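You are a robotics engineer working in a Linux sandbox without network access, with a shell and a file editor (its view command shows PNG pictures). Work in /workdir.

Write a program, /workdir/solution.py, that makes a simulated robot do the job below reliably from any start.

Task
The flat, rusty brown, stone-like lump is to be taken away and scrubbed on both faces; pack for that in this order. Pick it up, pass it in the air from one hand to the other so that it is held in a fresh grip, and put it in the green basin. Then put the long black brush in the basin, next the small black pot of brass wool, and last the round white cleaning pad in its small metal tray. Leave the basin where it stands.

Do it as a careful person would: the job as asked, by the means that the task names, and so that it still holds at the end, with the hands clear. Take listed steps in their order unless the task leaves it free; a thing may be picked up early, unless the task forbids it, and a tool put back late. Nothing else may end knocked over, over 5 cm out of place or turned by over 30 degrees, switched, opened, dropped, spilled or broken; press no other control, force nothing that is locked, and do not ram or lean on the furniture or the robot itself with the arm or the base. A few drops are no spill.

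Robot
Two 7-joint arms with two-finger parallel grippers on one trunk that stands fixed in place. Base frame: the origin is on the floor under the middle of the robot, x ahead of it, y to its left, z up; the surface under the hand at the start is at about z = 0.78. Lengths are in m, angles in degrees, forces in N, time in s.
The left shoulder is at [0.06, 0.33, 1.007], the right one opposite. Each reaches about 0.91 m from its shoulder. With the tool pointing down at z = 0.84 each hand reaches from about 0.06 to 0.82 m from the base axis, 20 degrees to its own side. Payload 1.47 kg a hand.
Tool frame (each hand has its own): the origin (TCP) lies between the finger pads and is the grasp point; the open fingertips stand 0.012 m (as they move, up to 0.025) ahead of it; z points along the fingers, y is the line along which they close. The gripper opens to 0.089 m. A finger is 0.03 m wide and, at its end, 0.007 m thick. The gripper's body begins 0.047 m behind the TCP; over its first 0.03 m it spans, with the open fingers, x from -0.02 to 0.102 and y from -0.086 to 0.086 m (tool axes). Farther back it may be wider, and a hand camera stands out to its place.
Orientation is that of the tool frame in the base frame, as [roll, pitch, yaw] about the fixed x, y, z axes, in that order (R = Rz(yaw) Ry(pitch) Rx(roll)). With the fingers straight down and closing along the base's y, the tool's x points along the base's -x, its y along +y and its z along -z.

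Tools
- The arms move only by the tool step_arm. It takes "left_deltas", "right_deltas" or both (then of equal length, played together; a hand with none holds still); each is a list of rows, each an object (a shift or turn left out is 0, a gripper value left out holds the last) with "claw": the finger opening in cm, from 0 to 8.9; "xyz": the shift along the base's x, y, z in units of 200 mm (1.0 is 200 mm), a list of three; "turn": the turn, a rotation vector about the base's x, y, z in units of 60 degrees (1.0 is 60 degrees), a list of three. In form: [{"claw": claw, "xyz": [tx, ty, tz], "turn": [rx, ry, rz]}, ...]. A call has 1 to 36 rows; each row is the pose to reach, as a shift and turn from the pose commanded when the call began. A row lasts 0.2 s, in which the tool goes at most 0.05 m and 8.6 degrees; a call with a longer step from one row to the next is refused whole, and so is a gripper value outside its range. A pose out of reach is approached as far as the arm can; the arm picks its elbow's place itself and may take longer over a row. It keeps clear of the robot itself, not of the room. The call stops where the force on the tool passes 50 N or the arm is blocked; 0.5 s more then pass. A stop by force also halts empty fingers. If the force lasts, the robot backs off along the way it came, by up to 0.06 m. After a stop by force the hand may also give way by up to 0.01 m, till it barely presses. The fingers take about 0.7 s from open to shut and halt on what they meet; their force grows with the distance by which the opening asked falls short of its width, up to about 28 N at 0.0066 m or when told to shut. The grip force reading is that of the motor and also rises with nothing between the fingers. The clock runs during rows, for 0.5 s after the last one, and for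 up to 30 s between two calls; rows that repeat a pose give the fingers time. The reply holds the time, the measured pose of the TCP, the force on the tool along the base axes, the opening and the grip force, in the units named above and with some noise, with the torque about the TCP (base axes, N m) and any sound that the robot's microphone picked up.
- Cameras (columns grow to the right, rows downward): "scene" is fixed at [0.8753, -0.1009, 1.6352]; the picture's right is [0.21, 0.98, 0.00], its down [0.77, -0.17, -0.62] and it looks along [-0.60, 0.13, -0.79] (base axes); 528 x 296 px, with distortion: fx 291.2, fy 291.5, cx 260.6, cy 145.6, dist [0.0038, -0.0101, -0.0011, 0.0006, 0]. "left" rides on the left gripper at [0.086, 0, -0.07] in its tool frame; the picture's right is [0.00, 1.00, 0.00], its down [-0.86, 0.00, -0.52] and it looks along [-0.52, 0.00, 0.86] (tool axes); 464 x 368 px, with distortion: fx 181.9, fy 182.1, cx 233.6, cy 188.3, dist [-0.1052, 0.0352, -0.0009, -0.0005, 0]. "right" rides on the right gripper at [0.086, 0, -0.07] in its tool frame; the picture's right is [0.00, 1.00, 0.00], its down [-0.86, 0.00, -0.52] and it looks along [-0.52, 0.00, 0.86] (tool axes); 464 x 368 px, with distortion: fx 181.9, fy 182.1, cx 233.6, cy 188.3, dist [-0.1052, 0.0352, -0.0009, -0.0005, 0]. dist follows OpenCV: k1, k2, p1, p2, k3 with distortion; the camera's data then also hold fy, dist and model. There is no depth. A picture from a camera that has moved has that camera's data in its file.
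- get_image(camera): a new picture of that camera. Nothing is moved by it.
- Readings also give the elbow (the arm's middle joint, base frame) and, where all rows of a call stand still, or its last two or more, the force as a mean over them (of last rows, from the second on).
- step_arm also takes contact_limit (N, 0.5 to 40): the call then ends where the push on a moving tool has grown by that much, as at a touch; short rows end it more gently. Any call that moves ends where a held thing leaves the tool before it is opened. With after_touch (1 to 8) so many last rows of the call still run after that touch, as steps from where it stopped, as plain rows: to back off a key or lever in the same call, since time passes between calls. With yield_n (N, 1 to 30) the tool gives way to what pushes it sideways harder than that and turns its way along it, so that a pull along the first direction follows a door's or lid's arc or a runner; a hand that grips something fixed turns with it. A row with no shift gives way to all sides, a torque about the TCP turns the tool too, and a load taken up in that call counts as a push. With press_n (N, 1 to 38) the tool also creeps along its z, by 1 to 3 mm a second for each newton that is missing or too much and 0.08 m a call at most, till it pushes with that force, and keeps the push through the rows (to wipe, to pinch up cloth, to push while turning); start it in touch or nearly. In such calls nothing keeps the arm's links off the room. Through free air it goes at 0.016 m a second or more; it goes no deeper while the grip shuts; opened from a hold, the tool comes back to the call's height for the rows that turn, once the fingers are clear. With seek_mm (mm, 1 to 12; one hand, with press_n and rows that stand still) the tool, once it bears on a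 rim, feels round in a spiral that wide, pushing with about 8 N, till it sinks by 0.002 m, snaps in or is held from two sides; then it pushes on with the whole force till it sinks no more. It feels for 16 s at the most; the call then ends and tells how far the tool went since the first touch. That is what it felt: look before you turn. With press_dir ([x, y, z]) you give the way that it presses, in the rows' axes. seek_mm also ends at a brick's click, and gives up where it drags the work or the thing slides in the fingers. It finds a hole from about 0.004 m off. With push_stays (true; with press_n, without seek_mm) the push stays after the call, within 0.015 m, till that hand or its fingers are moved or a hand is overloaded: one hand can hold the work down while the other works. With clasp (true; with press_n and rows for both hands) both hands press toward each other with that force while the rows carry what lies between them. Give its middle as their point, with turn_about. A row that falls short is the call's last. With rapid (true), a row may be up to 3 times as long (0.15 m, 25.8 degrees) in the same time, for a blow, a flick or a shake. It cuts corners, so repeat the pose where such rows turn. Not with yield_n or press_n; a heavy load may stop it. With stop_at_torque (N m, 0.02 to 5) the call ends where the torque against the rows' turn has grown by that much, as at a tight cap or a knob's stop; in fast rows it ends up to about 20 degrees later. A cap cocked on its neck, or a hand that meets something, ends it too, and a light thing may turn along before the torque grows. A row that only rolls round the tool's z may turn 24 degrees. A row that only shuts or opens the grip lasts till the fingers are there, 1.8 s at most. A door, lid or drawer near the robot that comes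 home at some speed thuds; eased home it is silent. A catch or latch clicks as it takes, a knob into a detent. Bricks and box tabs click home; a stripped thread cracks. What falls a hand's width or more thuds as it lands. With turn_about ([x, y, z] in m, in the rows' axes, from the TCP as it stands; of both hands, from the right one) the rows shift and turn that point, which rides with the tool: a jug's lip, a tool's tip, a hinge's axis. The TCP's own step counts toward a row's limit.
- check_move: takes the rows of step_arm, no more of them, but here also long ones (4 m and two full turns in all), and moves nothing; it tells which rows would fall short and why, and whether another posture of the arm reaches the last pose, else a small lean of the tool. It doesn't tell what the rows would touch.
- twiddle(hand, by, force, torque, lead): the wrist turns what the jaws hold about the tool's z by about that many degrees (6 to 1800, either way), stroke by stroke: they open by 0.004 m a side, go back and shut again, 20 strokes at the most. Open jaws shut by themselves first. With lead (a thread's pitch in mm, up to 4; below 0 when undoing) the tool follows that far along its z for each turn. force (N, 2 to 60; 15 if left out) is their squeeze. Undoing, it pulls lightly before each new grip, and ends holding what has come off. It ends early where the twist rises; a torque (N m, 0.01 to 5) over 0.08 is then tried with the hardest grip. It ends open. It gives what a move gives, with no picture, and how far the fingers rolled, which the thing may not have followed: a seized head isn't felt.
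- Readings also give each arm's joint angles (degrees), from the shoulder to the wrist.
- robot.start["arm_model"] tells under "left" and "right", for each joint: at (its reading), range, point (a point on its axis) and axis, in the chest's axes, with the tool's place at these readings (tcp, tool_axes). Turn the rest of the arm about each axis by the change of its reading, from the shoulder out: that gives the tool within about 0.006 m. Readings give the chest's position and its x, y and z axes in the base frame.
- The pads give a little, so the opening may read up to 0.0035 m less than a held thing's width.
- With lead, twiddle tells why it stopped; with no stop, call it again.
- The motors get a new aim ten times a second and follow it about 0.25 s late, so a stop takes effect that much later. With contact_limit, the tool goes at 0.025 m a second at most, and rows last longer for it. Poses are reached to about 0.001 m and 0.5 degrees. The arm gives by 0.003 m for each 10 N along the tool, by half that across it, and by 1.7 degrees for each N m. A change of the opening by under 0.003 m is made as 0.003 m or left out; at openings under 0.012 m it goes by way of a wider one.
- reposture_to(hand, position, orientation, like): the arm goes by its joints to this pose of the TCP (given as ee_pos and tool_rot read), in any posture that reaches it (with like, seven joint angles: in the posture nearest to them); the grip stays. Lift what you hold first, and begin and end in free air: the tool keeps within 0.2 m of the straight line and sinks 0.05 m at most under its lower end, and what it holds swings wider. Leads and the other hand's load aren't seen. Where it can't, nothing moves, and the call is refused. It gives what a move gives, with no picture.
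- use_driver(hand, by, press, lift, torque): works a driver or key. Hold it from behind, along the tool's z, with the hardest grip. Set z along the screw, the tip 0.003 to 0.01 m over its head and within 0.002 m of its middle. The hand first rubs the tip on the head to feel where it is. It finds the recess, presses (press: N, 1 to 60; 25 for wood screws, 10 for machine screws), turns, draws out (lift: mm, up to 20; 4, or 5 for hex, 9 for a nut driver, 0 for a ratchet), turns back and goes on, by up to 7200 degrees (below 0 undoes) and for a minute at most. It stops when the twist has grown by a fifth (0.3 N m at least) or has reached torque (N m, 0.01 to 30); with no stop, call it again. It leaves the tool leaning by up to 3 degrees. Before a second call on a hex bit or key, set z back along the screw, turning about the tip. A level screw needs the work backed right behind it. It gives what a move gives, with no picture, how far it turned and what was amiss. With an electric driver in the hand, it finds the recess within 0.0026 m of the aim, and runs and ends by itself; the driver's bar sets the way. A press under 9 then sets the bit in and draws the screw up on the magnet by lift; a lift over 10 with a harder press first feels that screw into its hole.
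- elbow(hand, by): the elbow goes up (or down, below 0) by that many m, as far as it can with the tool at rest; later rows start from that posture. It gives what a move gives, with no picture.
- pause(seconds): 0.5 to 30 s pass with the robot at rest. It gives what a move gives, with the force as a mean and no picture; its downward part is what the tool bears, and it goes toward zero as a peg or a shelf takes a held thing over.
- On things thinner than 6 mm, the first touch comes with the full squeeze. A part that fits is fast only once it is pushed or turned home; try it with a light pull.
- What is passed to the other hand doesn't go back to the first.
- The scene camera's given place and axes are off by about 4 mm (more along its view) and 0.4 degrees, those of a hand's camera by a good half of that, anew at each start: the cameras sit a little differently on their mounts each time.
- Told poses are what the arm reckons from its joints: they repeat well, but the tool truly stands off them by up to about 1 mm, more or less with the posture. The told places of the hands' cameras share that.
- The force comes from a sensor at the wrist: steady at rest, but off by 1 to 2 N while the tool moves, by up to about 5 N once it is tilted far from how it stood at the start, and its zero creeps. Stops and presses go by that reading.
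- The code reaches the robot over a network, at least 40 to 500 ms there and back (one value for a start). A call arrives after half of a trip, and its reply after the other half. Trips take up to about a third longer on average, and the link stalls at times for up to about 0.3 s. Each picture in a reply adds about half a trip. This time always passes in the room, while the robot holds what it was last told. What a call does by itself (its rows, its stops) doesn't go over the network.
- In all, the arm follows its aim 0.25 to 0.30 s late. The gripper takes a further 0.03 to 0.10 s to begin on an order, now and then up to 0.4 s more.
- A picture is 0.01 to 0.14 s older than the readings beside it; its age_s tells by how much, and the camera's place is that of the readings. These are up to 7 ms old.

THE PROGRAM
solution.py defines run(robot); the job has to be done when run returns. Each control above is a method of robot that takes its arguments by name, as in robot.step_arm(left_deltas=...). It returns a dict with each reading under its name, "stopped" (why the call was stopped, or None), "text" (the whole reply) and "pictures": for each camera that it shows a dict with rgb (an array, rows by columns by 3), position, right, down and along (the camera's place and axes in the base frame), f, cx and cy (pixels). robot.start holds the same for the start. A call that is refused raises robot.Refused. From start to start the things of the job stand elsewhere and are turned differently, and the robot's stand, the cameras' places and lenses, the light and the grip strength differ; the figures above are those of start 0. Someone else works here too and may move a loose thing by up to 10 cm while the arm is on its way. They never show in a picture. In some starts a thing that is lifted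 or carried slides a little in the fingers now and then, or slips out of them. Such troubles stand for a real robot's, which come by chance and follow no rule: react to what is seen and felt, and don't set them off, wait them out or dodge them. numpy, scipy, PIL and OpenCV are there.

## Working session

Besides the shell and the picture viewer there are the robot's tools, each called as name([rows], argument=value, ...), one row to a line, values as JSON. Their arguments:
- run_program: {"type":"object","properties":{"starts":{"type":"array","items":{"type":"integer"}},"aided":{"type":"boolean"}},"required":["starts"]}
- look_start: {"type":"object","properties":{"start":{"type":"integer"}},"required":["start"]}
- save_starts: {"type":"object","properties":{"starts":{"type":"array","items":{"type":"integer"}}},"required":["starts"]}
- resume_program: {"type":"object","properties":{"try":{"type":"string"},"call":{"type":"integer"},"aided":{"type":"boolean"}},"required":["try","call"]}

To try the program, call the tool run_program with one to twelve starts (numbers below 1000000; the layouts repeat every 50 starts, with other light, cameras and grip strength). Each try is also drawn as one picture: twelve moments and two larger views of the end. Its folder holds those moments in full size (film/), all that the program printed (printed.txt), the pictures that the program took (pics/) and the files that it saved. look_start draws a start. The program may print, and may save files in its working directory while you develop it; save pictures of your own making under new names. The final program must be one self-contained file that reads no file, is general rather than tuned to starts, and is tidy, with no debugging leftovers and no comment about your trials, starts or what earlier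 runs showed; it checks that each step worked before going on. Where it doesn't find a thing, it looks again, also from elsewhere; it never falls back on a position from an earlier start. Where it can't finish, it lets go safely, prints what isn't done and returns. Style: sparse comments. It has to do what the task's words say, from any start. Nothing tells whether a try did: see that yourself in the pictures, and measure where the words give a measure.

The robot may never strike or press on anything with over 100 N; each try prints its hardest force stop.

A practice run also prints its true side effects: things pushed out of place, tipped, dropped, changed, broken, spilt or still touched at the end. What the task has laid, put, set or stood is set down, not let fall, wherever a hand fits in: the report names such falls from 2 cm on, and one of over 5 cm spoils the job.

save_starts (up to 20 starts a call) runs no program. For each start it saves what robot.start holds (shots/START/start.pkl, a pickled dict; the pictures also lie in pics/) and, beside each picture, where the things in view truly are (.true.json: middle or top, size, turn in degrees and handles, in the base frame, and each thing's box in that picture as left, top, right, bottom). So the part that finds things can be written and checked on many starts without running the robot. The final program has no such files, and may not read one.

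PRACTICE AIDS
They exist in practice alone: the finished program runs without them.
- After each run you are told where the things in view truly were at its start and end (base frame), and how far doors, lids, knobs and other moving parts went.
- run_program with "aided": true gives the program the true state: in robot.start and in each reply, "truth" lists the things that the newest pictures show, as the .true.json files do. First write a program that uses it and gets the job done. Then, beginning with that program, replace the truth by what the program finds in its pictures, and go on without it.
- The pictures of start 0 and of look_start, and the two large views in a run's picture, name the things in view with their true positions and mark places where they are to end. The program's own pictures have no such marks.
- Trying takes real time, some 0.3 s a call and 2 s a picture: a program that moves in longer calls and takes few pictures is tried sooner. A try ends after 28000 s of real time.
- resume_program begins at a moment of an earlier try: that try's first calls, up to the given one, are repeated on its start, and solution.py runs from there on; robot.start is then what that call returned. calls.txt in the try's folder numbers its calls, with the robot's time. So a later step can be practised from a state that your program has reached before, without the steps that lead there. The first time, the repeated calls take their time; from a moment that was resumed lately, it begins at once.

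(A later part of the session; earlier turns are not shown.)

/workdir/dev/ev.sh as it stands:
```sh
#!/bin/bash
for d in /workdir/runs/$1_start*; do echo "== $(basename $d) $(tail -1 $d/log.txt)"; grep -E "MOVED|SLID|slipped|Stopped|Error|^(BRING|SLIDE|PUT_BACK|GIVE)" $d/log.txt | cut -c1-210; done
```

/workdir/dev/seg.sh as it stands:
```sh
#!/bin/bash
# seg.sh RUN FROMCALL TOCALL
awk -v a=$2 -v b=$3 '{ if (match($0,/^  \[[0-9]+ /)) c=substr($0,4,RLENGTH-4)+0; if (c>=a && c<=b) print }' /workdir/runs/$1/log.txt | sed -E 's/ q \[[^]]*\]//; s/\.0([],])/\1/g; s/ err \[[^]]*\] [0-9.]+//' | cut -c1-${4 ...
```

run_program(starts=[109,122,107,120,135,164,136,137,138,140,141,143], aided=true)

```text
start 109: the program ran to its end; ended at 309 s after 121 calls; force stops 0; side effects: none; picture: runs/028_start109/film.png
truly, at the start (base frame, m): rusty scrap iron lump middle [0.245, -0.182, 0.792], turned -9.0 degrees; basin top [0.34, 0.08, 0.784], turned 90.0 degrees; flux brush middle [0.629, -0.038, 0.789], turned 91.0 degrees; brass wool tip cleaner middle [0.643, 0.089, 0.795], turned 179.0 degrees; alcohol pad middle [0.831, 0.081, 0.787], turned 19.0 degrees; soldering station middle [0.544, 0.33, 0.83], turned 90.0 degrees; basin middle [0.34, 0.08, 0.833], turned 90.0 degrees; soldering iron middle [0.573, 0.18, 0.825], turned -180.0 degrees; soldering station switch middle [0.611, 0.294, 0.814], turned to -12.0 degrees (shut -12.0, open 12.0); soldering iron stand middle [0.58, 0.18, 0.807], turned 90.0 degrees; temperature dial middle [0.618, 0.348, 0.813], turned to 0.0 degrees (shut 0.0, open 270.0); lid middle [0.52, -0.12, 0.798], turned 90.0 degrees; insulating tape middle [0.5, -0.215, 0.789], turned 90.0 degrees; rosin tin middle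 [0.52, -0.12, 0.79], turned 90.0 degrees
truly, at the end (base frame, m): rusty scrap iron lump middle [0.339, 0.028, 0.796], turned 160.0 degrees; basin top [0.34, 0.08, 0.784], turned 90.0 degrees; flux brush middle [0.295, 0.087, 0.793], turned 68.0 degrees; brass wool tip cleaner middle [0.362, 0.123, 0.799], turned -164.0 degrees; alcohol pad middle [0.411, 0.083, 0.791], turned 27.0 degrees; soldering station plug middle [0.52, 0.603, 0.88], turned 0.0 degrees; cross screwdriver middle [0.23, -0.5, 0.795], turned 90.0 degrees; soldering station cord middle [0.514, 0.51, 0.794]; soldering station middle [0.544, 0.33, 0.83], turned 90.0 degrees; anode cap middle [0.545, -0.495, 0.787], turned 90.0 degrees; tube neck board middle [0.535, -0.331, 0.789], turned 90.0 degrees; degaussing lead middle [0.599, -0.606, 0.8]; temperature dial middle [0.618, 0.348, 0.813], turned to 0.0 degrees (shut 0.0, open 270.0); insulating tape middle [0.5, -0.215, 0.789], turned 90.0 degrees; bench power supply plug middle [0.68, 0.603, 0.88], turned 0.0 degrees; soldering station switch middle [0.611, 0.294, 0.814], turned to -12.0 degrees (shut -12.0, open 12.0)
truly, parts that move: soldering station switch turns from -12 (shut) to 12 (open) degrees: -12 at the start, -12 to -12 on the way, -12 at the end; temperature dial turns from 0 (shut) to 270 (open) degrees: 0 at the start, 0 to 0 on the way, 0 at the end; lighter lever slides from 0 (shut) to 3 (open) mm: -0 at the start, -0 to -0 on the way, -0 at the end
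All four things are in the basin.
cpu 12 s pics 26 calls 121

start 122: the program ran to its end; ended at 279 s after 121 calls; force stops 0; side effects: none; picture: runs/028_start122/film.png
truly, at the start (base frame, m): rusty scrap iron lump middle [0.323, -0.055, 0.792], turned -126.0 degrees; basin top [0.34, 0.18, 0.784], turned 90.0 degrees; flux brush middle [0.62, 0.035, 0.789], turned 94.0 degrees; brass wool tip cleaner middle [0.622, 0.184, 0.795], turned 37.0 degrees; alcohol pad middle [0.827, 0.182, 0.787], turned 123.0 degrees; basin middle [0.34, 0.18, 0.833], turned 90.0 degrees; lid middle [0.52, -0.02, 0.798], turned 90.0 degrees; insulating tape middle [0.5, -0.115, 0.789], turned 90.0 degrees; rosin tin middle [0.52, -0.02, 0.79], turned 90.0 degrees; soldering iron middle [0.573, 0.28, 0.825], turned -180.0 degrees; soldering station middle [0.544, 0.43, 0.83], turned 90.0 degrees; tube neck board middle [0.535, -0.231, 0.789], turned 90.0 degrees; solder reel middle [0.566, 0.078, 0.794], turned 70.0 degrees; soldering iron stand middle [0.58, 0.28, 0.807], turned 90.0 degrees; soldering station switch middle [0.611, 0.394, 0.814], turned to -12.0 degrees (shut -12.0, open 12.0); temperature dial middle [0.618, 0.448, 0.813], turned to 0.0 degrees (shut 0.0, open 270.0)
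truly, at the end (base frame, m): rusty scrap iron lump middle [0.343, 0.134, 0.796], turned -140.0 degrees; basin top [0.34, 0.18, 0.784], turned 90.0 degrees; flux brush middle [0.295, 0.208, 0.793], turned 62.0 degrees; brass wool tip cleaner middle [0.355, 0.217, 0.799], turned 39.0 degrees; alcohol pad middle [0.408, 0.182, 0.791], turned 135.0 degrees; cross screwdriver middle [0.23, -0.4, 0.795], turned 90.0 degrees; soldering station middle [0.544, 0.43, 0.83], turned 90.0 degrees; soldering station plug middle [0.52, 0.703, 0.88], turned 0.0 degrees; soldering station cord middle [0.514, 0.61, 0.794]; anode cap middle [0.545, -0.395, 0.787], turned 90.0 degrees; basin middle [0.34, 0.18, 0.833], turned 90.0 degrees; degaussing lead middle [0.599, -0.506, 0.8]; temperature dial middle [0.618, 0.448, 0.813], turned to 0.0 degrees (shut 0.0, open 270.0); soldering station switch middle [0.611, 0.394, 0.814], turned to -12.0 degrees (shut -12.0, open 12.0); soldering iron middle [0.573, 0.28, 0.825], turned -180.0 degrees; tube neck board middle [0.535, -0.231, 0.789], turned 90.0 degrees
truly, parts that move: soldering station switch turns from -12 (shut) to 12 (open) degrees: -12 at the start, -12 to -12 on the way, -12 at the end; temperature dial turns from 0 (shut) to 270 (open) degrees: 0 at the start, 0 to 0 on the way, 0 at the end; lighter lever slides from 0 (shut) to 3 (open) mm: -0 at the start, -0 to -0 on the way, -0 at the end
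All four things are in the basin.
cpu 13 s pics 26 calls 121

start 107: the program ran to its end; ended at 296 s after 111 calls; force stops 0; side effects: none; picture: runs/028_start107/film.png
truly, at the start (base frame, m): rusty scrap iron lump middle [0.287, -0.108, 0.792], turned -60.0 degrees; basin top [0.34, 0.18, 0.784], turned 90.0 degrees; flux brush middle [0.62, 0.035, 0.789], turned 94.0 degrees; brass wool tip cleaner middle [0.54, 0.18, 0.795], turned 90.0 degrees; alcohol pad middle [0.649, 0.163, 0.787], turned 93.0 degrees; basin middle [0.34, 0.18, 0.833], turned 90.0 degrees; insulating tape middle [0.5, -0.115, 0.789], turned 90.0 degrees; lid middle [0.52, -0.02, 0.798], turned 90.0 degrees; rosin tin middle [0.52, -0.02, 0.79], turned 90.0 degrees; tube neck board middle [0.535, -0.231, 0.789], turned 90.0 degrees
truly, at the end (base frame, m): rusty scrap iron lump middle [0.342, 0.127, 0.796], turned -142.0 degrees; basin top [0.34, 0.18, 0.784], turned 90.0 degrees; flux brush middle [0.288, 0.188, 0.793], turned 81.0 degrees; brass wool tip cleaner middle [0.342, 0.226, 0.799], turned 72.0 degrees; alcohol pad middle [0.41, 0.195, 0.791], turned -59.0 degrees; cross screwdriver middle [0.23, -0.4, 0.795], turned 90.0 degrees; soldering station middle [0.544, 0.43, 0.83], turned 90.0 degrees; soldering station plug middle [0.52, 0.703, 0.88], turned 0.0 degrees; soldering station cord middle [0.514, 0.61, 0.794]; anode cap middle [0.545, -0.395, 0.787], turned 90.0 degrees; basin middle [0.34, 0.18, 0.833], turned 90.0 degrees; temperature dial middle [0.619, 0.448, 0.813], turned to 0.0 degrees (shut 0.0, open 270.0); soldering station switch middle [0.611, 0.394, 0.814], turned to -12.0 degrees (shut -12.0, open 12.0); soldering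 iron middle [0.573, 0.28, 0.825], turned -180.0 degrees; tube neck board middle [0.535, -0.231, 0.789], turned 90.0 degrees
truly, parts that move: temperature dial turns from 0 (shut) to 270 (open) degrees: 0 at the start, 0 to 0 on the way, 0 at the end; soldering station switch turns from -12 (shut) to 12 (open) degrees: -12 at the start, -12 to -12 on the way, -12 at the end; lighter lever slides from 0 (shut) to 3 (open) mm: -0 at the start, -0 to -0 on the way, -0 at the end
All four things are in the basin.
cpu 11 s pics 24 calls 111

start 120: the program ran to its end; ended at 292 s after 111 calls; force stops 0; side effects: none; picture: runs/028_start120/film.png
truly, at the start (base frame, m): rusty scrap iron lump middle [0.258, -0.075, 0.792], turned 159.0 degrees; basin top [0.34, 0.18, 0.784], turned 90.0 degrees; flux brush middle [0.632, 0.02, 0.789], turned 89.0 degrees; brass wool tip cleaner middle [0.54, 0.18, 0.795], turned 90.0 degrees; alcohol pad middle [0.659, 0.184, 0.787], turned -111.0 degrees; basin middle [0.34, 0.18, 0.833], turned 90.0 degrees; lid middle [0.52, -0.02, 0.798], turned 90.0 degrees; insulating tape middle [0.5, -0.115, 0.789], turned 90.0 degrees; rosin tin middle [0.52, -0.02, 0.79], turned 90.0 degrees; soldering iron middle [0.573, 0.28, 0.825], turned -180.0 degrees
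truly, at the end (base frame, m): rusty scrap iron lump middle [0.341, 0.129, 0.796], turned 32.0 degrees; basin top [0.34, 0.18, 0.784], turned 90.0 degrees; flux brush middle [0.289, 0.189, 0.793], turned 82.0 degrees; brass wool tip cleaner middle [0.342, 0.228, 0.799], turned 62.0 degrees; alcohol pad middle [0.408, 0.192, 0.791], turned 91.0 degrees; cross screwdriver middle [0.23, -0.4, 0.795], turned 90.0 degrees; soldering station middle [0.544, 0.43, 0.83], turned 90.0 degrees; soldering station plug middle [0.52, 0.703, 0.88], turned 0.0 degrees; soldering station cord middle [0.514, 0.61, 0.794]; anode cap middle [0.545, -0.395, 0.787], turned 90.0 degrees; basin middle [0.34, 0.18, 0.833], turned 90.0 degrees; degaussing lead middle [0.599, -0.506, 0.8]; temperature dial middle [0.618, 0.448, 0.813], turned to 0.0 degrees (shut 0.0, open 270.0); soldering station switch middle [0.611, 0.394, 0.814], turned to -12.0 degrees (shut -12.0, open 12.0); soldering iron middle [0.573, 0.28, 0.825], turned -180.0 degrees; tube neck board middle [0.535, -0.231, 0.789], turned 90.0 degrees
truly, parts that move: temperature dial turns from 0 (shut) to 270 (open) degrees: 0 at the start, 0 to 0 on the way, 0 at the end; soldering station switch turns from -12 (shut) to 12 (open) degrees: -12 at the start, -12 to -12 on the way, -12 at the end; lighter lever slides from 0 (shut) to 3 (open) mm: -0 at the start, -0 to -0 on the way, -0 at the end
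All four things are in the basin.
cpu 11 s pics 24 calls 111

start 135: the program ran to its end; ended at 293 s after 111 calls; force stops 0; side effects: none; picture: runs/028_start135/film.png
truly, at the start (base frame, m): rusty scrap iron lump middle [0.307, -0.199, 0.792], turned 54.0 degrees; basin top [0.34, 0.18, 0.784], turned 90.0 degrees; flux brush middle [0.62, 0.035, 0.789], turned 94.0 degrees; brass wool tip cleaner middle [0.54, 0.18, 0.795], turned 90.0 degrees; alcohol pad middle [0.832, 0.242, 0.787], turned 78.0 degrees; basin middle [0.34, 0.18, 0.833], turned 90.0 degrees; insulating tape middle [0.5, -0.115, 0.789], turned 90.0 degrees; soldering iron middle [0.573, 0.28, 0.825], turned -180.0 degrees; lid middle [0.52, -0.02, 0.798], turned 90.0 degrees; soldering station middle [0.544, 0.43, 0.83], turned 90.0 degrees; rosin tin middle [0.52, -0.02, 0.79], turned 90.0 degrees; solder reel middle [0.566, 0.078, 0.794], turned 70.0 degrees; soldering iron stand middle [0.58, 0.28, 0.807], turned 90.0 degrees; tube neck board middle [0.535, -0.231, 0.789], turned 90.0 degrees
truly, at the end (base frame, m): rusty scrap iron lump middle [0.343, 0.137, 0.796], turned -142.0 degrees; basin top [0.34, 0.18, 0.784], turned 90.0 degrees; flux brush middle [0.288, 0.19, 0.793], turned 82.0 degrees; brass wool tip cleaner middle [0.342, 0.23, 0.799], turned 67.0 degrees; alcohol pad middle [0.403, 0.197, 0.791], turned 85.0 degrees; cross screwdriver middle [0.23, -0.4, 0.795], turned 90.0 degrees; soldering station middle [0.544, 0.43, 0.83], turned 90.0 degrees; soldering station plug middle [0.52, 0.703, 0.88], turned 0.0 degrees; soldering station cord middle [0.514, 0.61, 0.794]; anode cap middle [0.545, -0.395, 0.787], turned 90.0 degrees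; basin middle [0.34, 0.18, 0.833], turned 90.0 degrees; temperature dial middle [0.618, 0.448, 0.813], turned to 0.0 degrees (shut 0.0, open 270.0); soldering station switch middle [0.611, 0.394, 0.814], turned to -12.0 degrees (shut -12.0, open 12.0); soldering iron middle [0.573, 0.28, 0.825], turned -180.0 degrees; tube neck board middle [0.535, -0.231, 0.789], turned 90.0 degrees
truly, parts that move: temperature dial turns from 0 (shut) to 270 (open) degrees: 0 at the start, 0 to 0 on the way, 0 at the end; soldering station switch turns from -12 (shut) to 12 (open) degrees: -12 at the start, -12 to -12 on the way, -12 at the end; lighter lever slides from 0 (shut) to 3 (open) mm: -0 at the start, -0 to -0 on the way, -0 at the end
All four things are in the basin.
cpu 12 s pics 24 calls 111

start 164: the program ran to its end; ended at 362 s after 139 calls; force stops 0; side effects: none; picture: runs/028_start164/film.png
truly, at the start (base frame, m): rusty scrap iron lump middle [0.295, -0.17, 0.792], turned -28.0 degrees; basin top [0.34, 0.13, 0.784], turned 90.0 degrees; flux brush middle [0.62, -0.015, 0.789], turned 94.0 degrees; brass wool tip cleaner middle [0.54, 0.13, 0.795], turned 90.0 degrees; alcohol pad middle [0.624, 0.123, 0.787], turned 24.0 degrees; basin middle [0.34, 0.13, 0.833], turned 90.0 degrees; lid middle [0.52, -0.07, 0.798], turned 90.0 degrees; insulating tape middle [0.5, -0.165, 0.789], turned 90.0 degrees; rosin tin middle [0.52, -0.07, 0.79], turned 90.0 degrees; tube neck board middle [0.535, -0.281, 0.789], turned 90.0 degrees; solder reel middle [0.566, 0.027, 0.794], turned 70.0 degrees; soldering iron middle [0.573, 0.23, 0.825], turned -180.0 degrees; soldering station middle [0.544, 0.38, 0.83], turned 90.0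 degrees; soldering iron stand middle [0.58, 0.23, 0.807], turned 90.0 degrees; thick cable offcut middle [0.678, -0.142, 0.784]; soldering station switch middle [0.611, 0.344, 0.814], turned to -12.0 degrees (shut -12.0, open 12.0)
truly, at the end (base frame, m): rusty scrap iron lump middle [0.343, 0.073, 0.796], turned -143.0 degrees; basin top [0.34, 0.13, 0.784], turned 90.0 degrees; flux brush middle [0.291, 0.148, 0.793], turned 68.0 degrees; brass wool tip cleaner middle [0.352, 0.17, 0.799], turned 31.0 degrees; alcohol pad middle [0.41, 0.118, 0.791], turned -132.0 degrees; cross screwdriver middle [0.23, -0.45, 0.795], turned 90.0 degrees; soldering station plug middle [0.52, 0.653, 0.88], turned 0.0 degrees; soldering station middle [0.544, 0.38, 0.83], turned 90.0 degrees; soldering station cord middle [0.514, 0.56, 0.794]; anode cap middle [0.545, -0.445, 0.787], turned 90.0 degrees; degaussing lead middle [0.599, -0.556, 0.8]; temperature dial middle [0.619, 0.398, 0.813], turned to 0.0 degrees (shut 0.0, open 270.0); tube neck board middle [0.535, -0.281, 0.789], turned 90.0 degrees; soldering station switch middle [0.611, 0.344, 0.814], turned to -12.0 degrees (shut -12.0, open 12.0); basin middle [0.34, 0.13, 0.833], turned 90.0 degrees
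truly, parts that move: soldering station switch turns from -12 (shut) to 12 (open) degrees: -12 at the start, -12 to -12 on the way, -12 at the end; temperature dial turns from 0 (shut) to 270 (open) degrees: 0 at the start, 0 to 0 on the way, 0 at the end; lighter lever slides from 0 (shut) to 3 (open) mm: -0 at the start, -0 to -0 on the way, -0 at the end
the pot of brass wool slipped from the left hand; fetching it again
All four things are in the basin.
cpu 13 s pics 30 calls 139

start 136: the program ran to its end; ended at 291 s after 115 calls; force stops 0; side effects: none; picture: runs/028_start136/film.png
truly, at the start (base frame, m): rusty scrap iron lump middle [0.414, -0.365, 0.792], turned 22.0 degrees; basin top [0.34, 0.13, 0.784], turned 90.0 degrees; flux brush middle [0.62, -0.015, 0.789], turned 94.0 degrees; brass wool tip cleaner middle [0.561, 0.136, 0.795], turned 176.0 degrees; alcohol pad middle [0.664, 0.151, 0.787], turned 88.0 degrees; basin middle [0.34, 0.13, 0.833], turned 90.0 degrees; soldering iron middle [0.573, 0.23, 0.825], turned -180.0 degrees; soldering station middle [0.544, 0.38, 0.83], turned 90.0 degrees; soldering iron stand middle [0.58, 0.23, 0.807], turned 90.0 degrees; insulating tape middle [0.5, -0.165, 0.789], turned 90.0 degrees; soldering station switch middle [0.611, 0.344, 0.814], turned to -12.0 degrees (shut -12.0, open 12.0); lid middle [0.52, -0.07, 0.798], turned 90.0 degrees; rosin tin middle [0.52, -0.07, 0.79], turned 90.0 degrees; tube neck board middle [0.535, -0.281, 0.789], turned 90.0 degrees; temperature dial middle [0.618, 0.398, 0.813], turned to 0.0 degrees (shut 0.0, open 270.0); solder reel middle [0.566, 0.028, 0.794], turned 70.0 degrees
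truly, at the end (base frame, m): rusty scrap iron lump middle [0.344, 0.078, 0.796], turned -140.0 degrees; basin top [0.34, 0.13, 0.784], turned 90.0 degrees; flux brush middle [0.287, 0.147, 0.793], turned 69.0 degrees; brass wool tip cleaner middle [0.345, 0.171, 0.799], turned -170.0 degrees; alcohol pad middle [0.409, 0.142, 0.791], turned -58.0 degrees; cross screwdriver middle [0.23, -0.45, 0.795], turned 90.0 degrees; soldering station plug middle [0.52, 0.653, 0.88], turned 0.0 degrees; soldering station middle [0.544, 0.38, 0.83], turned 90.0 degrees; soldering station cord middle [0.514, 0.56, 0.794]; anode cap middle [0.545, -0.445, 0.787], turned 90.0 degrees; degaussing lead middle [0.599, -0.556, 0.8]; tube screw middle [0.571, -0.682, 0.837], turned 99.0 degrees; temperature dial middle [0.618, 0.398, 0.813], turned to 0.0 degrees (shut 0.0, open 270.0); tube neck board middle [0.535, -0.281, 0.789], turned 90.0 degrees; soldering station switch middle [0.611, 0.344, 0.814], turned to -12.0 degrees (shut -12.0, open 12.0); basin middle [0.34, 0.13, 0.833], turned 90.0 degrees
truly, parts that move: soldering station switch turns from -12 (shut) to 12 (open) degrees: -12 at the start, -12 to -12 on the way, -12 at the end; temperature dial turns from 0 (shut) to 270 (open) degrees: 0 at the start, 0 to 0 on the way, 0 at the end; lighter lever slides from 0 (shut) to 3 (open) mm: -0 at the start, -0 to -0 on the way, -0 at the end
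All four things are in the basin.
cpu 11 s pics 24 calls 115

start 137: the program ran to its end; ended at 290 s after 122 calls; force stops 0; side effects: none; picture: runs/028_start137/film.png
truly, at the start (base frame, m): rusty scrap iron lump middle [0.283, -0.252, 0.792], turned 172.0 degrees; basin top [0.34, 0.13, 0.784], turned 90.0 degrees; flux brush middle [0.62, -0.015, 0.789], turned 94.0 degrees; brass wool tip cleaner middle [0.54, 0.13, 0.795], turned 90.0 degrees; alcohol pad middle [0.625, 0.14, 0.787], turned 90.0 degrees; insulating tape middle [0.5, -0.165, 0.789], turned 90.0 degrees; basin middle [0.34, 0.13, 0.833], turned 90.0 degrees; lid middle [0.52, -0.07, 0.798], turned 90.0 degrees; rosin tin middle [0.52, -0.07, 0.79], turned 90.0 degrees; tube neck board middle [0.535, -0.281, 0.789], turned 90.0 degrees; solder reel middle [0.566, 0.028, 0.794], turned 70.0 degrees
truly, at the end (base frame, m): rusty scrap iron lump middle [0.34, 0.08, 0.796], turned 32.0 degrees; basin top [0.34, 0.13, 0.784], turned 90.0 degrees; flux brush middle [0.286, 0.147, 0.793], turned 69.0 degrees; brass wool tip cleaner middle [0.346, 0.169, 0.799], turned 41.0 degrees; alcohol pad middle [0.408, 0.142, 0.791], turned -41.0 degrees; cross screwdriver middle [0.23, -0.45, 0.795], turned 90.0 degrees; soldering station plug middle [0.52, 0.653, 0.88], turned 0.0 degrees; soldering station middle [0.544, 0.38, 0.83], turned 90.0 degrees; soldering station cord middle [0.514, 0.56, 0.794]; anode cap middle [0.545, -0.445, 0.787], turned 90.0 degrees; degaussing lead middle [0.599, -0.556, 0.8]; tube screw middle [0.571, -0.682, 0.837], turned 99.0 degrees; temperature dial middle [0.618, 0.398, 0.813], turned to 0.0 degrees (shut 0.0, open 270.0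); tube neck board middle [0.535, -0.281, 0.789], turned 90.0 degrees; soldering station switch middle [0.611, 0.344, 0.814], turned to -12.0 degrees (shut -12.0, open 12.0); basin middle [0.34, 0.13, 0.833], turned 90.0 degrees
truly, parts that move: temperature dial turns from 0 (shut) to 270 (open) degrees: 0 at the start, 0 to 0 on the way, 0 at the end; soldering station switch turns from -12 (shut) to 12 (open) degrees: -12 at the start, -12 to -12 on the way, -12 at the end; lighter lever slides from 0 (shut) to 3 (open) mm: -0 at the start, -0 to -0 on the way, -0 at the end
All four things are in the basin.
cpu 12 s pics 27 calls 122

start 138: the program ran to its end; ended at 290 s after 112 calls; force stops 0; side effects: none; picture: runs/028_start138/film.png
truly, at the start (base frame, m): rusty scrap iron lump middle [0.236, -0.205, 0.792], turned -73.0 degrees; basin top [0.34, 0.13, 0.784], turned 90.0 degrees; flux brush middle [0.62, -0.015, 0.789], turned 94.0 degrees; brass wool tip cleaner middle [0.54, 0.13, 0.795], turned 90.0 degrees; alcohol pad middle [0.635, 0.133, 0.787], turned 118.0 degrees; basin middle [0.34, 0.13, 0.833], turned 90.0 degrees; soldering iron middle [0.573, 0.23, 0.825], turned -180.0 degrees; soldering station middle [0.544, 0.38, 0.83], turned 90.0 degrees; soldering iron stand middle [0.58, 0.23, 0.807], turned 90.0 degrees; insulating tape middle [0.5, -0.165, 0.789], turned 90.0 degrees; lid middle [0.52, -0.07, 0.798], turned 90.0 degrees; soldering station switch middle [0.611, 0.344, 0.814], turned to -12.0 degrees (shut -12.0, open 12.0); rosin tin middle [0.52, -0.07, 0.79], turned 90.0 degrees; temperature dial middle [0.618, 0.398, 0.813], turned to 0.0 degrees (shut 0.0, open 270.0); solder reel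 middle [0.566, 0.028, 0.794], turned 70.0 degrees; tube neck board middle [0.535, -0.281, 0.789], turned 90.0 degrees
truly, at the end (base frame, m): rusty scrap iron lump middle [0.342, 0.082, 0.796], turned -142.0 degrees; basin top [0.34, 0.13, 0.784], turned 90.0 degrees; flux brush middle [0.288, 0.135, 0.793], turned 84.0 degrees; brass wool tip cleaner middle [0.342, 0.179, 0.799], turned 53.0 degrees; alcohol pad middle [0.407, 0.137, 0.791], turned -33.0 degrees; cross screwdriver middle [0.23, -0.45, 0.795], turned 90.0 degrees; soldering station plug middle [0.52, 0.653, 0.88], turned 0.0 degrees; soldering station middle [0.544, 0.38, 0.83], turned 90.0 degrees; soldering station cord middle [0.514, 0.56, 0.794]; anode cap middle [0.545, -0.445, 0.787], turned 90.0 degrees; temperature dial middle [0.618, 0.398, 0.813], turned to 0.0 degrees (shut 0.0, open 270.0); tube neck board middle [0.535, -0.281, 0.789], turned 90.0 degrees; soldering station switch middle [0.611, 0.344, 0.814], turned to -12.0 degrees (shut -12.0, open 12.0); basin middle [0.34, 0.13, 0.833], turned 90.0 degrees
truly, parts that move: soldering station switch turns from -12 (shut) to 12 (open) degrees: -12 at the start, -12 to -12 on the way, -12 at the end; temperature dial turns from 0 (shut) to 270 (open) degrees: 0 at the start, 0 to 0 on the way, 0 at the end; lighter lever slides from 0 (shut) to 3 (open) mm: -0 at the start, -0 to -0 on the way, -0 at the end
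All four things are in the basin.
cpu 11 s pics 24 calls 112

start 140: the program ran to its end; ended at 265 s after 112 calls; force stops 0; side effects: none; picture: runs/028_start140/film.png
truly, at the start (base frame, m): rusty scrap iron lump middle [0.308, -0.089, 0.792], turned -157.0 degrees; basin top [0.34, 0.18, 0.784], turned 90.0 degrees; flux brush middle [0.62, 0.035, 0.789], turned 94.0 degrees; brass wool tip cleaner middle [0.54, 0.18, 0.795], turned 90.0 degrees; alcohol pad middle [0.645, 0.167, 0.787], turned -94.0 degrees; basin middle [0.34, 0.18, 0.833], turned 90.0 degrees; insulating tape middle [0.5, -0.115, 0.789], turned 90.0 degrees; soldering iron middle [0.573, 0.28, 0.825], turned -180.0 degrees; lid middle [0.52, -0.02, 0.798], turned 90.0 degrees; soldering station middle [0.544, 0.43, 0.83], turned 90.0 degrees; rosin tin middle [0.52, -0.02, 0.79], turned 90.0 degrees; soldering iron stand middle [0.58, 0.28, 0.807], turned 90.0 degrees; tube neck board middle [0.535, -0.231, 0.789], turned 90.0 degrees; soldering station switch middle [0.611, 0.394, 0.814], turned to -12.0 degrees (shut -12.0, open 12.0); solder reel middle [0.566, 0.078, 0.794], turned 70.0 degrees; temperature dial middle [0.618, 0.448, 0.813], turned to 0.0 degrees (shut 0.0, open 270.0)
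truly, at the end (base frame, m): rusty scrap iron lump middle [0.342, 0.129, 0.796], turned 34.0 degrees; basin top [0.34, 0.18, 0.784], turned 90.0 degrees; flux brush middle [0.287, 0.189, 0.793], turned 82.0 degrees; brass wool tip cleaner middle [0.342, 0.228, 0.799], turned 72.0 degrees; alcohol pad middle [0.411, 0.193, 0.791], turned 117.0 degrees; cross screwdriver middle [0.23, -0.4, 0.795], turned 90.0 degrees; soldering station middle [0.544, 0.43, 0.83], turned 90.0 degrees; soldering station plug middle [0.52, 0.703, 0.88], turned 0.0 degrees; soldering station cord middle [0.514, 0.61, 0.794]; anode cap middle [0.545, -0.395, 0.787], turned 90.0 degrees; basin middle [0.34, 0.18, 0.833], turned 90.0 degrees; temperature dial middle [0.618, 0.448, 0.813], turned to 0.0 degrees (shut 0.0, open 270.0); soldering station switch middle [0.611, 0.394, 0.814], turned to -12.0 degrees (shut -12.0, open 12.0); soldering iron middle [0.573, 0.28, 0.825], turned -180.0 degrees; tube neck board middle [0.535, -0.231, 0.789], turned 90.0 degrees; soldering iron stand middle [0.58, 0.28, 0.807], turned 90.0 degrees
truly, parts that move: soldering station switch turns from -12 (shut) to 12 (open) degrees: -12 at the start, -12 to -12 on the way, -12 at the end; temperature dial turns from 0 (shut) to 270 (open) degrees: 0 at the start, 0 to 0 on the way, 0 at the end; lighter lever slides from 0 (shut) to 3 (open) mm: -0 at the start, -0 to -0 on the way, -0 at the end
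All four things are in the basin.
cpu 11 s pics 24 calls 112

start 141: the program ran to its end; ended at 366 s after 161 calls; force stops 0; side effects: none; picture: runs/028_start141/film.png
truly, at the start (base frame, m): rusty scrap iron lump middle [0.323, -0.183, 0.792], turned 115.0 degrees; basin top [0.34, 0.13, 0.784], turned 90.0 degrees; flux brush middle [0.376, -0.073, 0.789], turned -162.0 degrees; brass wool tip cleaner middle [0.54, 0.13, 0.795], turned 90.0 degrees; alcohol pad middle [0.629, 0.123, 0.787], turned 83.0 degrees; basin middle [0.34, 0.13, 0.833], turned 90.0 degrees; lid middle [0.52, -0.07, 0.798], turned 90.0 degrees; insulating tape middle [0.5, -0.165, 0.789], turned 90.0 degrees; rosin tin middle [0.52, -0.07, 0.79], turned 90.0 degrees; tube neck board middle [0.535, -0.281, 0.789], turned 90.0 degrees; soldering iron middle [0.573, 0.23, 0.825], turned -180.0 degrees; solder reel middle [0.566, 0.027, 0.794], turned 70.0 degrees; soldering station middle [0.544, 0.38, 0.83], turned 90.0 degrees; soldering iron stand middle [0.58, 0.23, 0.807], turned 90.0 degrees; soldering station switch middle [0.611, 0.344, 0.814], turned to -12.0 degrees (shut -12.0, open 12.0)
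truly, at the end (base frame, m): rusty scrap iron lump middle [0.34, 0.076, 0.796], turned 33.0 degrees; basin top [0.34, 0.13, 0.784], turned 90.0 degrees; flux brush middle [0.304, 0.132, 0.793], turned 64.0 degrees; brass wool tip cleaner middle [0.389, 0.154, 0.799], turned -37.0 degrees; alcohol pad middle [0.274, 0.161, 0.791], turned 77.0 degrees; cross screwdriver middle [0.23, -0.45, 0.795], turned 90.0 degrees; soldering station plug middle [0.52, 0.653, 0.88], turned 0.0 degrees; soldering station middle [0.544, 0.38, 0.83], turned 90.0 degrees; soldering station cord middle [0.514, 0.56, 0.794]; anode cap middle [0.545, -0.445, 0.787], turned 90.0 degrees; temperature dial middle [0.619, 0.398, 0.813], turned to 0.0 degrees (shut 0.0, open 270.0); tube neck board middle [0.535, -0.281, 0.789], turned 90.0 degrees; soldering station switch middle [0.611, 0.344, 0.814], turned to -12.0 degrees (shut -12.0, open 12.0); basin middle [0.34, 0.13, 0.833], turned 90.0 degrees
truly, parts that move: soldering station switch turns from -12 (shut) to 12 (open) degrees: -12 at the start, -12 to -12 on the way, -12 at the end; temperature dial turns from 0 (shut) to 270 (open) degrees: 0 at the start, 0 to 0 on the way, 0 at the end; bench power supply switch turns from -12 (shut) to 12 (open) degrees: -12 at the start, -12 to -12 on the way, -12 at the end
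the rusty lump slipped from the right hand; fetching it again
All four things are in the basin.
cpu 26 s pics 40 calls 161

start 143: the program ran to its end; ended at 301 s after 122 calls; force stops 0; side effects: none; picture: runs/028_start143/film.png
truly, at the start (base frame, m): rusty scrap iron lump middle [0.367, -0.142, 0.792], turned -174.0 degrees; basin top [0.34, 0.13, 0.784], turned 90.0 degrees; flux brush middle [0.62, -0.015, 0.789], turned 94.0 degrees; brass wool tip cleaner middle [0.54, 0.13, 0.795], turned 90.0 degrees; alcohol pad middle [0.652, 0.147, 0.787], turned -170.0 degrees; basin middle [0.34, 0.13, 0.833], turned 90.0 degrees; soldering station middle [0.544, 0.38, 0.83], turned 90.0 degrees; soldering iron middle [0.573, 0.23, 0.825], turned -180.0 degrees; lid middle [0.52, -0.07, 0.798], turned 90.0 degrees; insulating tape middle [0.5, -0.165, 0.789], turned 90.0 degrees; soldering iron stand middle [0.58, 0.23, 0.807], turned 90.0 degrees; soldering station switch middle [0.611, 0.344, 0.814], turned to -12.0 degrees (shut -12.0, open 12.0); temperature dial middle [0.619, 0.398, 0.813], turned to 0.0 degrees (shut 0.0, open 270.0); tube neck board middle [0.535, -0.281, 0.789], turned 90.0 degrees; solder reel middle [0.566, 0.027, 0.794], turned 70.0 degrees
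truly, at the end (base frame, m): rusty scrap iron lump middle [0.34, 0.08, 0.796], turned 31.0 degrees; basin top [0.34, 0.13, 0.784], turned 90.0 degrees; flux brush middle [0.286, 0.148, 0.793], turned 69.0 degrees; brass wool tip cleaner middle [0.345, 0.175, 0.799], turned -3.0 degrees; alcohol pad middle [0.404, 0.147, 0.791], turned 54.0 degrees; cross screwdriver middle [0.23, -0.45, 0.795], turned 90.0 degrees; soldering station plug middle [0.52, 0.653, 0.88], turned 0.0 degrees; soldering station middle [0.544, 0.38, 0.83], turned 90.0 degrees; soldering station cord middle [0.514, 0.56, 0.794]; anode cap middle [0.545, -0.445, 0.787], turned 90.0 degrees; temperature dial middle [0.619, 0.398, 0.813], turned to 0.0 degrees (shut 0.0, open 270.0); tube neck board middle [0.535, -0.281, 0.789], turned 90.0 degrees; soldering station switch middle [0.611, 0.344, 0.814], turned to -12.0 degrees (shut -12.0, open 12.0); basin middle [0.34, 0.13, 0.833], turned 90.0 degrees
truly, parts that move: soldering station switch turns from -12 (shut) to 12 (open) degrees: -12 at the start, -12 to -12 on the way, -12 at the end; temperature dial turns from 0 (shut) to 270 (open) degrees: 0 at the start, 0 to 0 on the way, 0 at the end; lighter lever slides from 0 (shut) to 3 (open) mm: -0 at the start, -0 to -0 on the way, -0 at the end
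All four things are in the basin.
cpu 13 s pics 27 calls 122
```

```bash
cd /workdir/dev; mkdir -p bak4; cp p*.py bak4/; ./ev.sh 028 | grep -v battery; for d in ../runs/028*; do echo $(basename $d) $(awk '/^CLOSE_ON black/{print last} /^  grip/{last=$0}' $d/log.txt | tail -1 | cut -c1-140) $(grep -A1 "PUT_IN_BASIN black" $d/log.txt | tail -1); done; ./seg.sh 028_start141 14 75 170 | grep -v "^  pic"
```

```text
== 028_start107 cpu 11 s pics 24 calls 111
  SLID call 33 t 83-84 left rusty lump [-1.0, -0.0, 12.0] -> [-1.0, -1.0, 18.0] tilt 15 -> 14 z 0.961 w 0.0237 
== 028_start109 cpu 12 s pics 26 calls 121
== 028_start120 cpu 11 s pics 24 calls 111
== 028_start122 cpu 13 s pics 26 calls 121
  MOVED call 51 flux brush [0.62, 0.035, 0.789] -> [0.642, 0.015, 0.789] d 0.030 yaw 94.0 -> 93.0 tilt 0
== 028_start135 cpu 12 s pics 24 calls 111
== 028_start136 cpu 11 s pics 24 calls 115
  MOVED call 19 neck board wire [0.699, -0.356, 0.832] -> [0.698, -0.363, 0.834] d 0.007 yaw None -> None tilt None
== 028_start137 cpu 12 s pics 27 calls 122
  MOVED call 11 rusty scrap iron lump [0.283, -0.252, 0.792] -> [0.372, -0.26, 0.792] d 0.089 yaw 172.0 -> 176.0 tilt 0
== 028_start138 cpu 11 s pics 24 calls 112
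  SLID call 34 t 81-85 left rusty lump [-1.0, -2.0, 9.0] -> [-1.0, -2.0, 14.0] tilt 14 -> 42 z 0.954 w 0.0235 
  SLID call 60 t 149-155 left black brush [36.0, -0.0, 17.0] -> [35.0, 0.0, 20.0] tilt 0 -> 3 z 0.975 w 0.012 
== 028_start140 cpu 11 s pics 24 calls 112
== 028_start141 cpu 26 s pics 40 calls 161
  SLID call 19 t 38-40 right rusty lump [1.0, 0.0, 109.0] -> [-1.0, -1.0, 173.0] tilt 0 -> 0 z 0.792 w 0.0 
the rusty lump slipped from the right hand; fetching it again
  MOVED call 70 flux brush [0.376, -0.073, 0.789] -> [0.29, -0.059, 0.789] d 0.087 yaw -162.0 -> -162.0 tilt 0
  SLID call 109 t 240-246 left black brush [44.0, 0.0, 33.0] -> [44.0, 0.0, 35.0] tilt 0 -> 13 z 0.965 w 0.012 
  SLID call 152 t 341-346 left cleaning pad [-3.0, 1.0, 16.0] -> [-3.0, -1.0, 18.0] tilt 0 -> 0 z 0.917 w 0.0543 
== 028_start143 cpu 13 s pics 27 calls 122
  MOVED call 77 brass wool tip cleaner [0.54, 0.13, 0.795] -> [0.588, 0.092, 0.795] d 0.061 yaw 90.0 -> 92.0 tilt 0
== 028_start164 cpu 13 s pics 30 calls 139
  SLID call 34 t 86-90 left rusty lump [-1.0, 0.0, 11.0] -> [-1.0, -1.0, 17.0] tilt 15 -> 41 z 0.953 w 0.0238 
  SLID call 60 t 158-164 right black brush [27.0, -0.0, 17.0] -> [28.0, 0.0, 22.0] tilt 0 -> 8 z 0.972 w 0.0119 
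the pot of brass wool slipped from the left hand; fetching it again
  MOVED call 92 brass wool tip cleaner [0.541, 0.128, 0.795] -> [0.528, 0.155, 0.795] d 0.030 yaw 94.0 -> 94.0 tilt 0
028_start107 grip ('left', [0.618, 0.071, 0.805], [0.0, -0.0, -86.0], 'cost 0.31', False) place [0.293, 0.224, 0.809] [0.0, 0.0, -98.0] rel [-0.052, 0.008] room 0.01
028_start109 grip ('left', [0.628, 0.011, 0.805], [0.0, -0.0, -89.0], 'cost 0.74', False) place [0.315, 0.137, 0.809] [-0.0, -0.0, -112.0] rel [-0.044, 0.012] room 0.011
028_start120 grip ('left', [0.635, 0.055, 0.805], [-0.0, -0.0, -91.0], 'cost 0.89', False) place [0.293, 0.224, 0.81] [-0.0, 0.0, -98.0] rel [-0.052, 0.008] room 0.01
028_start122 grip ('right', [0.644, -0.025, 0.805], [-0.0, 0.0, 92.0], 'cost 1.65', False) place [0.276, 0.174, 0.81] [0.0, -0.0, 61.0] rel [-0.044, 0.028] room 0.009
028_start135 grip ('left', [0.618, 0.07, 0.805], [0.0, -0.0, -86.0], 'cost 0.36', False) place [0.293, 0.223, 0.81] [0.0, 0.0, -98.0] rel [-0.052, 0.008] room 0.01
028_start136 grip ('right', [0.621, -0.043, 0.805], [-0.0, 0.0, 94.0], 'cost 1.32', ('ASIDE', [0.01, -0.017, 0.0])) place [0.278, 0.122, 0.81] [0.0, -0.0, 69.0] rel [-0.052, 0.02] room 0.009
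028_start137 grip ('right', [0.621, -0.043, 0.805], [-0.0, 0.0, 93.0], 'cost 1.32', ('ASIDE', [0.009, 0.005, 0.0])) place [0.277, 0.122, 0.809] [0.0, -0.0, 69.0] rel [-0.052, 0.02] room 0.009
028_start138 grip ('left', [0.62, 0.021, 0.805], [0.0, -0.0, -86.0], 'cost 0.28', ('ASIDE', [0.008, -0.029, 0.0])) place [0.292, 0.169, 0.81] [-0.0, -0.0, -96.0] rel [-0.052, 0.004] room 0.01
028_start140 grip ('left', [0.619, 0.071, 0.805], [0.0, -0.0, -86.0], 'cost 0.39', False) place [0.293, 0.223, 0.81] [0.0, 0.0, -98.0] rel [-0.052, 0.008] room 0.01
028_start141 grip ('left', [0.241, -0.075, 0.808], [14.0, 5.0, 18.0], 'cost 1.49', False) place [0.326, 0.179, 0.813] [-7.0, -14.0, -116.0] rel [-0.036, 0.004] room 0.01
028_start143 grip ('right', [0.62, -0.042, 0.805], [-0.0, 0.0, 94.0], 'cost 1.33', ('ASIDE', [0.01, -0.017, 0.0])) place [0.275, 0.122, 0.81] [0.0, 0.0, 69.0] rel [-0.052, 0.02] room 0.008
028_start164 grip ('right', [0.621, -0.044, 0.805], [-0.0, 0.0, 93.0], 'cost 1.32', ('ASIDE', [0.01, 0.0, 0.0])) place [0.281, 0.122, 0.81] [-0.0, 0.0, 69.0] rel [-0.048, 0.02] room 0.01
  [14 32s] r [0.321, -0.182, 0.799] [0, -0, -16] T w 0.0888 F [0.3, -0.3, -0.3] IN [2, 0, 7] tilt 0 yaw 131 
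  [15 34s] r [0.322, -0.178, 0.799] [0, -0, -16]  w 0.0888 F [0.2, -0.2, -0.2] IN [2, 4, 7] tilt 0 yaw 131 
  squeeze right 0.0807 21.2 [0.7, -1.9, 0]
  [18 38s] r [0.322, -0.179, 0.965] [0, -0, -16]  w 0.0369 F [0.2, -0.4, -0.3]  stopped in row 6 (right hand): the held thing left the tool; the comma
  SLID call 19 t 38-40 right rusty lump [1, 0, 109] -> [-1, -1, 173] tilt 0 -> 0 z 0.792 w 0.0 
the rusty lump slipped from the right hand; fetching it again
PICK rusty lump
  [21 45s] r [0.276, -0.206, 1.023] [19, 11, 30]  w 0.0888 F [0.7, -0.5, 0]  
  find rusty lump pic 5 score 0.94 [0.321, -0.178] ang 116 roll 0 ERR [-1.5, -0.4] yaw 0.4 tilt 0
  grip ('right', [0.318, -0.176, 0.799], [0, -0, -14], 'cost 0.05', False)
  [23 50s] r [0.318, -0.176, 0.935] [0, -0, -14]  w 0.0888 F [0.3, -0.3, -0.2]  
  find rusty lump pic 6 score 0.96 [0.322, -0.18] ang 116 roll 0 ERR [-0.4, -1.6] yaw 0.1 tilt 0
  grip ('right', [0.319, -0.177, 0.799], [0, -0, -15], 'cost 0.05', False)
CLOSE_ON rusty lump
  [25 52s] r [0.319, -0.177, 0.935] [0, -0, -15]  w 0.0888 F [0.2, -0.3, -0.1]  
  [26 57s] r [0.319, -0.177, 0.839] [0, -0, -15] T w 0.0888 F [0.3, -0.4, -0.1] IN [2, 0, 47] tilt 0 yaw 131 
  find rusty lump pic 7 score 0.97 [0.322, -0.18] ang 116 roll 0 ERR [-0.3, -1.7] yaw -0.4 tilt 0
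  [28 59s] r [0.319, -0.177, 0.829] [0, -0, -15]  w 0.0888 F [0.3, -0.2, -0.3] IN [3, 0, 37] tilt 0 yaw 131 
  [29 63s] r [0.319, -0.177, 0.799] [0, -0, -15] T w 0.0888 F [0.4, -0.3, -0.2] IN [3, -0, 7] tilt 0 yaw 131 
  [30 64s] r [0.32, -0.173, 0.799] [0, -0, -15]  w 0.0888 F [0.2, -0.1, -0.3] IN [3, 4, 7] tilt 0 yaw 131 
  squeeze right 0.0807 20.6 [-0.4, -2.8, 0.9]
  [33 69s] r [0.32, -0.175, 0.965] [0, -0, -15]  w 0.0807 F [0.4, -0.3, -9.5] IN [2, 0, 8] tilt 0 yaw 132 
PASS_OVER rusty lump
  [34 74s] r [0.32, -0.192, 0.95] [-0, 15, -90]  w 0.0807 F [-0.1, -0.3, -9.1] IN [2, 0, 8] tilt 15 yaw 130 
  [36 80s] l [0.317, -0.022, 1.028] [0, 0, 0]  w 0.0459 F [0.3, 0.2, -0.4]  
  [37 84s] l [0.317, -0.022, 0.988] [1, -75, 0]  w 0.0459 F [-1.6, 3.2, 2]  
  [38 86s] l [0.318, -0.104, 0.966] [1, -75, 0]  w 0.0459 F [-1.6, 3.4, 2.2] IN [3, -0, 90] tilt 15 yaw 40 
  held: shift [1, -0.6, -0.4] turn [-0.4, 2.6, -1.3] agree 0.95 ('ERR', [2.1, 1, -0.7], 15, 12)
  [41 88s] l [0.318, -0.109, 0.961] [1, -78, 1]  w 0.0459 F [-1.6, 3.5, 2.1] IN [1, -1, 84] tilt 15 yaw 41 
  [42 92s] l [0.319, -0.177, 0.946] [1, -78, 1] T w 0.0459 F [-1.3, 3.7, 2.5] IN [1, 0, 15] tilt 15 yaw 40 
  squeeze left 0.0237 20.9 [-1.5, 3.9, 2.2]
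  [46 97s] r [0.32, -0.207, 1.009] [0, 15, -90]  w 0.0888 F [0, -0.3, -0.5] IN [2, 0, 69] tilt 13 yaw 132 
  [47 101s] r [0.32, -0.47, 1.1] [0, 0, -28]  w 0.0888 F [0.4, -0.2, -0.5]  
PUT_IN_BASIN rusty lump
  [48 103s] l [0.319, -0.176, 0.965] [1, -77, 1]  w 0.0237 F [-1.8, 3.5, -6.6] IN [1, -0, 15] tilt 12 yaw 41 
  [49 106s] l [0.337, 0.077, 0.965] [0, -48, 0]  w 0.0237 F [-0.8, 1.5, -7.4] IN [1, -0, 16] tilt 42 yaw 34 
  follow False
  [51 108s] l [0.337, 0.077, 0.965] [0, -48, 0]  w 0.0237 F [-0.8, 1.7, -7.4] IN [0, -0, 15] tilt 42 yaw 34 
  [52 113s] l [0.337, 0.077, 0.867] [0, -48, 0] T w 0.0237 F [-0.7, 1.5, -7.4] IN [1, 0, 16] tilt 42 yaw 34 
  [53 118s] l [0.337, 0.077, 0.81] [0, -48, 0] T w 0.0237 F [-0.9, 2.3, -6] IN [1, 1, 15] tilt 42 yaw 34 stopped in row 20 (left hand): the force on the tool changed by a
  [54 122s] l [0.338, 0.112, 0.835] [0, -48, 0]  w 0.0801 F [-0.9, 1.5, 1.4] IN [2, -5, 52] tilt 0 yaw 33 
  [55 124s] l [0.338, 0.134, 0.855] [0, -48, 0]  w 0.0801 F [-1, 1.6, 1.2] IN [3, -5, 83] tilt 0 yaw 33 
  [56 125s] l [0.337, 0.134, 0.935] [0, -48, 0]  w 0.0801 F [-1, 1.7, 1.1]  
  [57 129s] l [0.324, 0.14, 1.02] [0, 0, -36]  w 0.0801 F [-0.1, 0, -0.3]  
  basin [0.34, 0.128] [0, -2] taken cm2 52.160000000000004
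  gained True 52.2
PACK black brush
PICK black brush
  [59 133s] l [0.611, 0.082, 1.023] [20, -9, -24]  w 0.0801 F [0.2, 0, -0.4]  
  find black brush pic 12 none [0.376, -0.073, 0.789]
  [62 139s] l [0.32, 0.47, 1.1] [0, 0, 28]  w 0.0888 F [0.2, -0.2, -0.1]  
  [63 143s] r [0.37, -0.218, 1.023] [21, 7, 20]  w 0.0888 F [0.6, -0.6, 0.1]  
  find black brush pic 13 score 0.95 [0.376, -0.073] ang 199 roll 0 ERR [-0.1, -0.3] yaw 0.5 tilt 0
  find black brush pic 13 score 0.54 [0.38, 0.071] ang 15 roll 0 ERR [3.9, 143.7] yaw 176.7 tilt 0
  grip ('left', [0.316, -0.093, 0.805], [0, 0, 19], 'cost 1.53', False)
  [65 148s] r [0.32, -0.47, 1.1] [0, 0, -28]  w 0.0888 F [0.3, -0.2, -0.4]  
  [66 153s] l [0.316, -0.094, 0.935] [0, 0, 19]  w 0.0888 F [0, 0.1, -0.2]  
  find black brush pic 14 score 0.99 [0.377, -0.073] ang 198 roll 0 ERR [0.8, -0.1] yaw 0.2 tilt 0
  find black brush pic 14 score 0.66 [0.308, 0.042] ang 194 roll 0 ERR [-68.1, 114.6] yaw -4.5 tilt 0
  grip ('left', [0.316, -0.093, 0.807], [8, 3, 18], 'cost 1.55', False)
CLOSE_ON black brush
  [69 156s] l [0.303, -0.097, 0.935] [8, 3, 18]  w 0.0195 F [0, -0.1, -0.2]  
  MOVED call 70 flux brush [0.376, -0.073, 0.789] -> [0.29, -0.059, 0.789] d 0.087 yaw -162.0 -> -162.0 tilt 0
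  [70 161s] l [0.316, -0.093, 0.847] [8, 3, 18] T w 0.0195 F [0.2, -0.4, 0] IN [-22, -40, 56] tilt 0 yaw 180 
  find black brush pic 15 score 0.34 [0.319, 0.015] ang 184 roll 0 ERR [28.9, 73.6] yaw -14.4 tilt 0
  grip ('left', [0.327, -0.089, 0.809], [19, 6, 18], 'cost 1.64', False)
  [72 164s] l [0.316, -0.092, 0.935] [8, 3, 18]  w 0.0195 F [0.2, 0.1, -0.3]  
  [73 166s] l [0.295, -0.1, 0.935] [19, 6, 18]  w 0.0195 F [0.5, -0.2, -0.4]  
  find black brush pic 16 score 0.78 [0.309, 0.038] ang 198 roll 0 ERR [18.9, 96.9] yaw 0.2 tilt 0
  find black brush pic 16 score 0.61 [0.316, 0.035] ang 207 roll 0 ERR [26, 94.4] yaw 8.9 tilt 0
  grip None
  grip ('left', [0.351, 0.063, 0.809], [0, 0, 15], 'cost 1.81', False)
  [75 170s] l [0.351, 0.063, 0.935] [0, 0, 15]  w 0.0195 F [-0.1, -0.1, 0]  
  find black brush pic 17 none [0.29, -0.059, 0.789]
```

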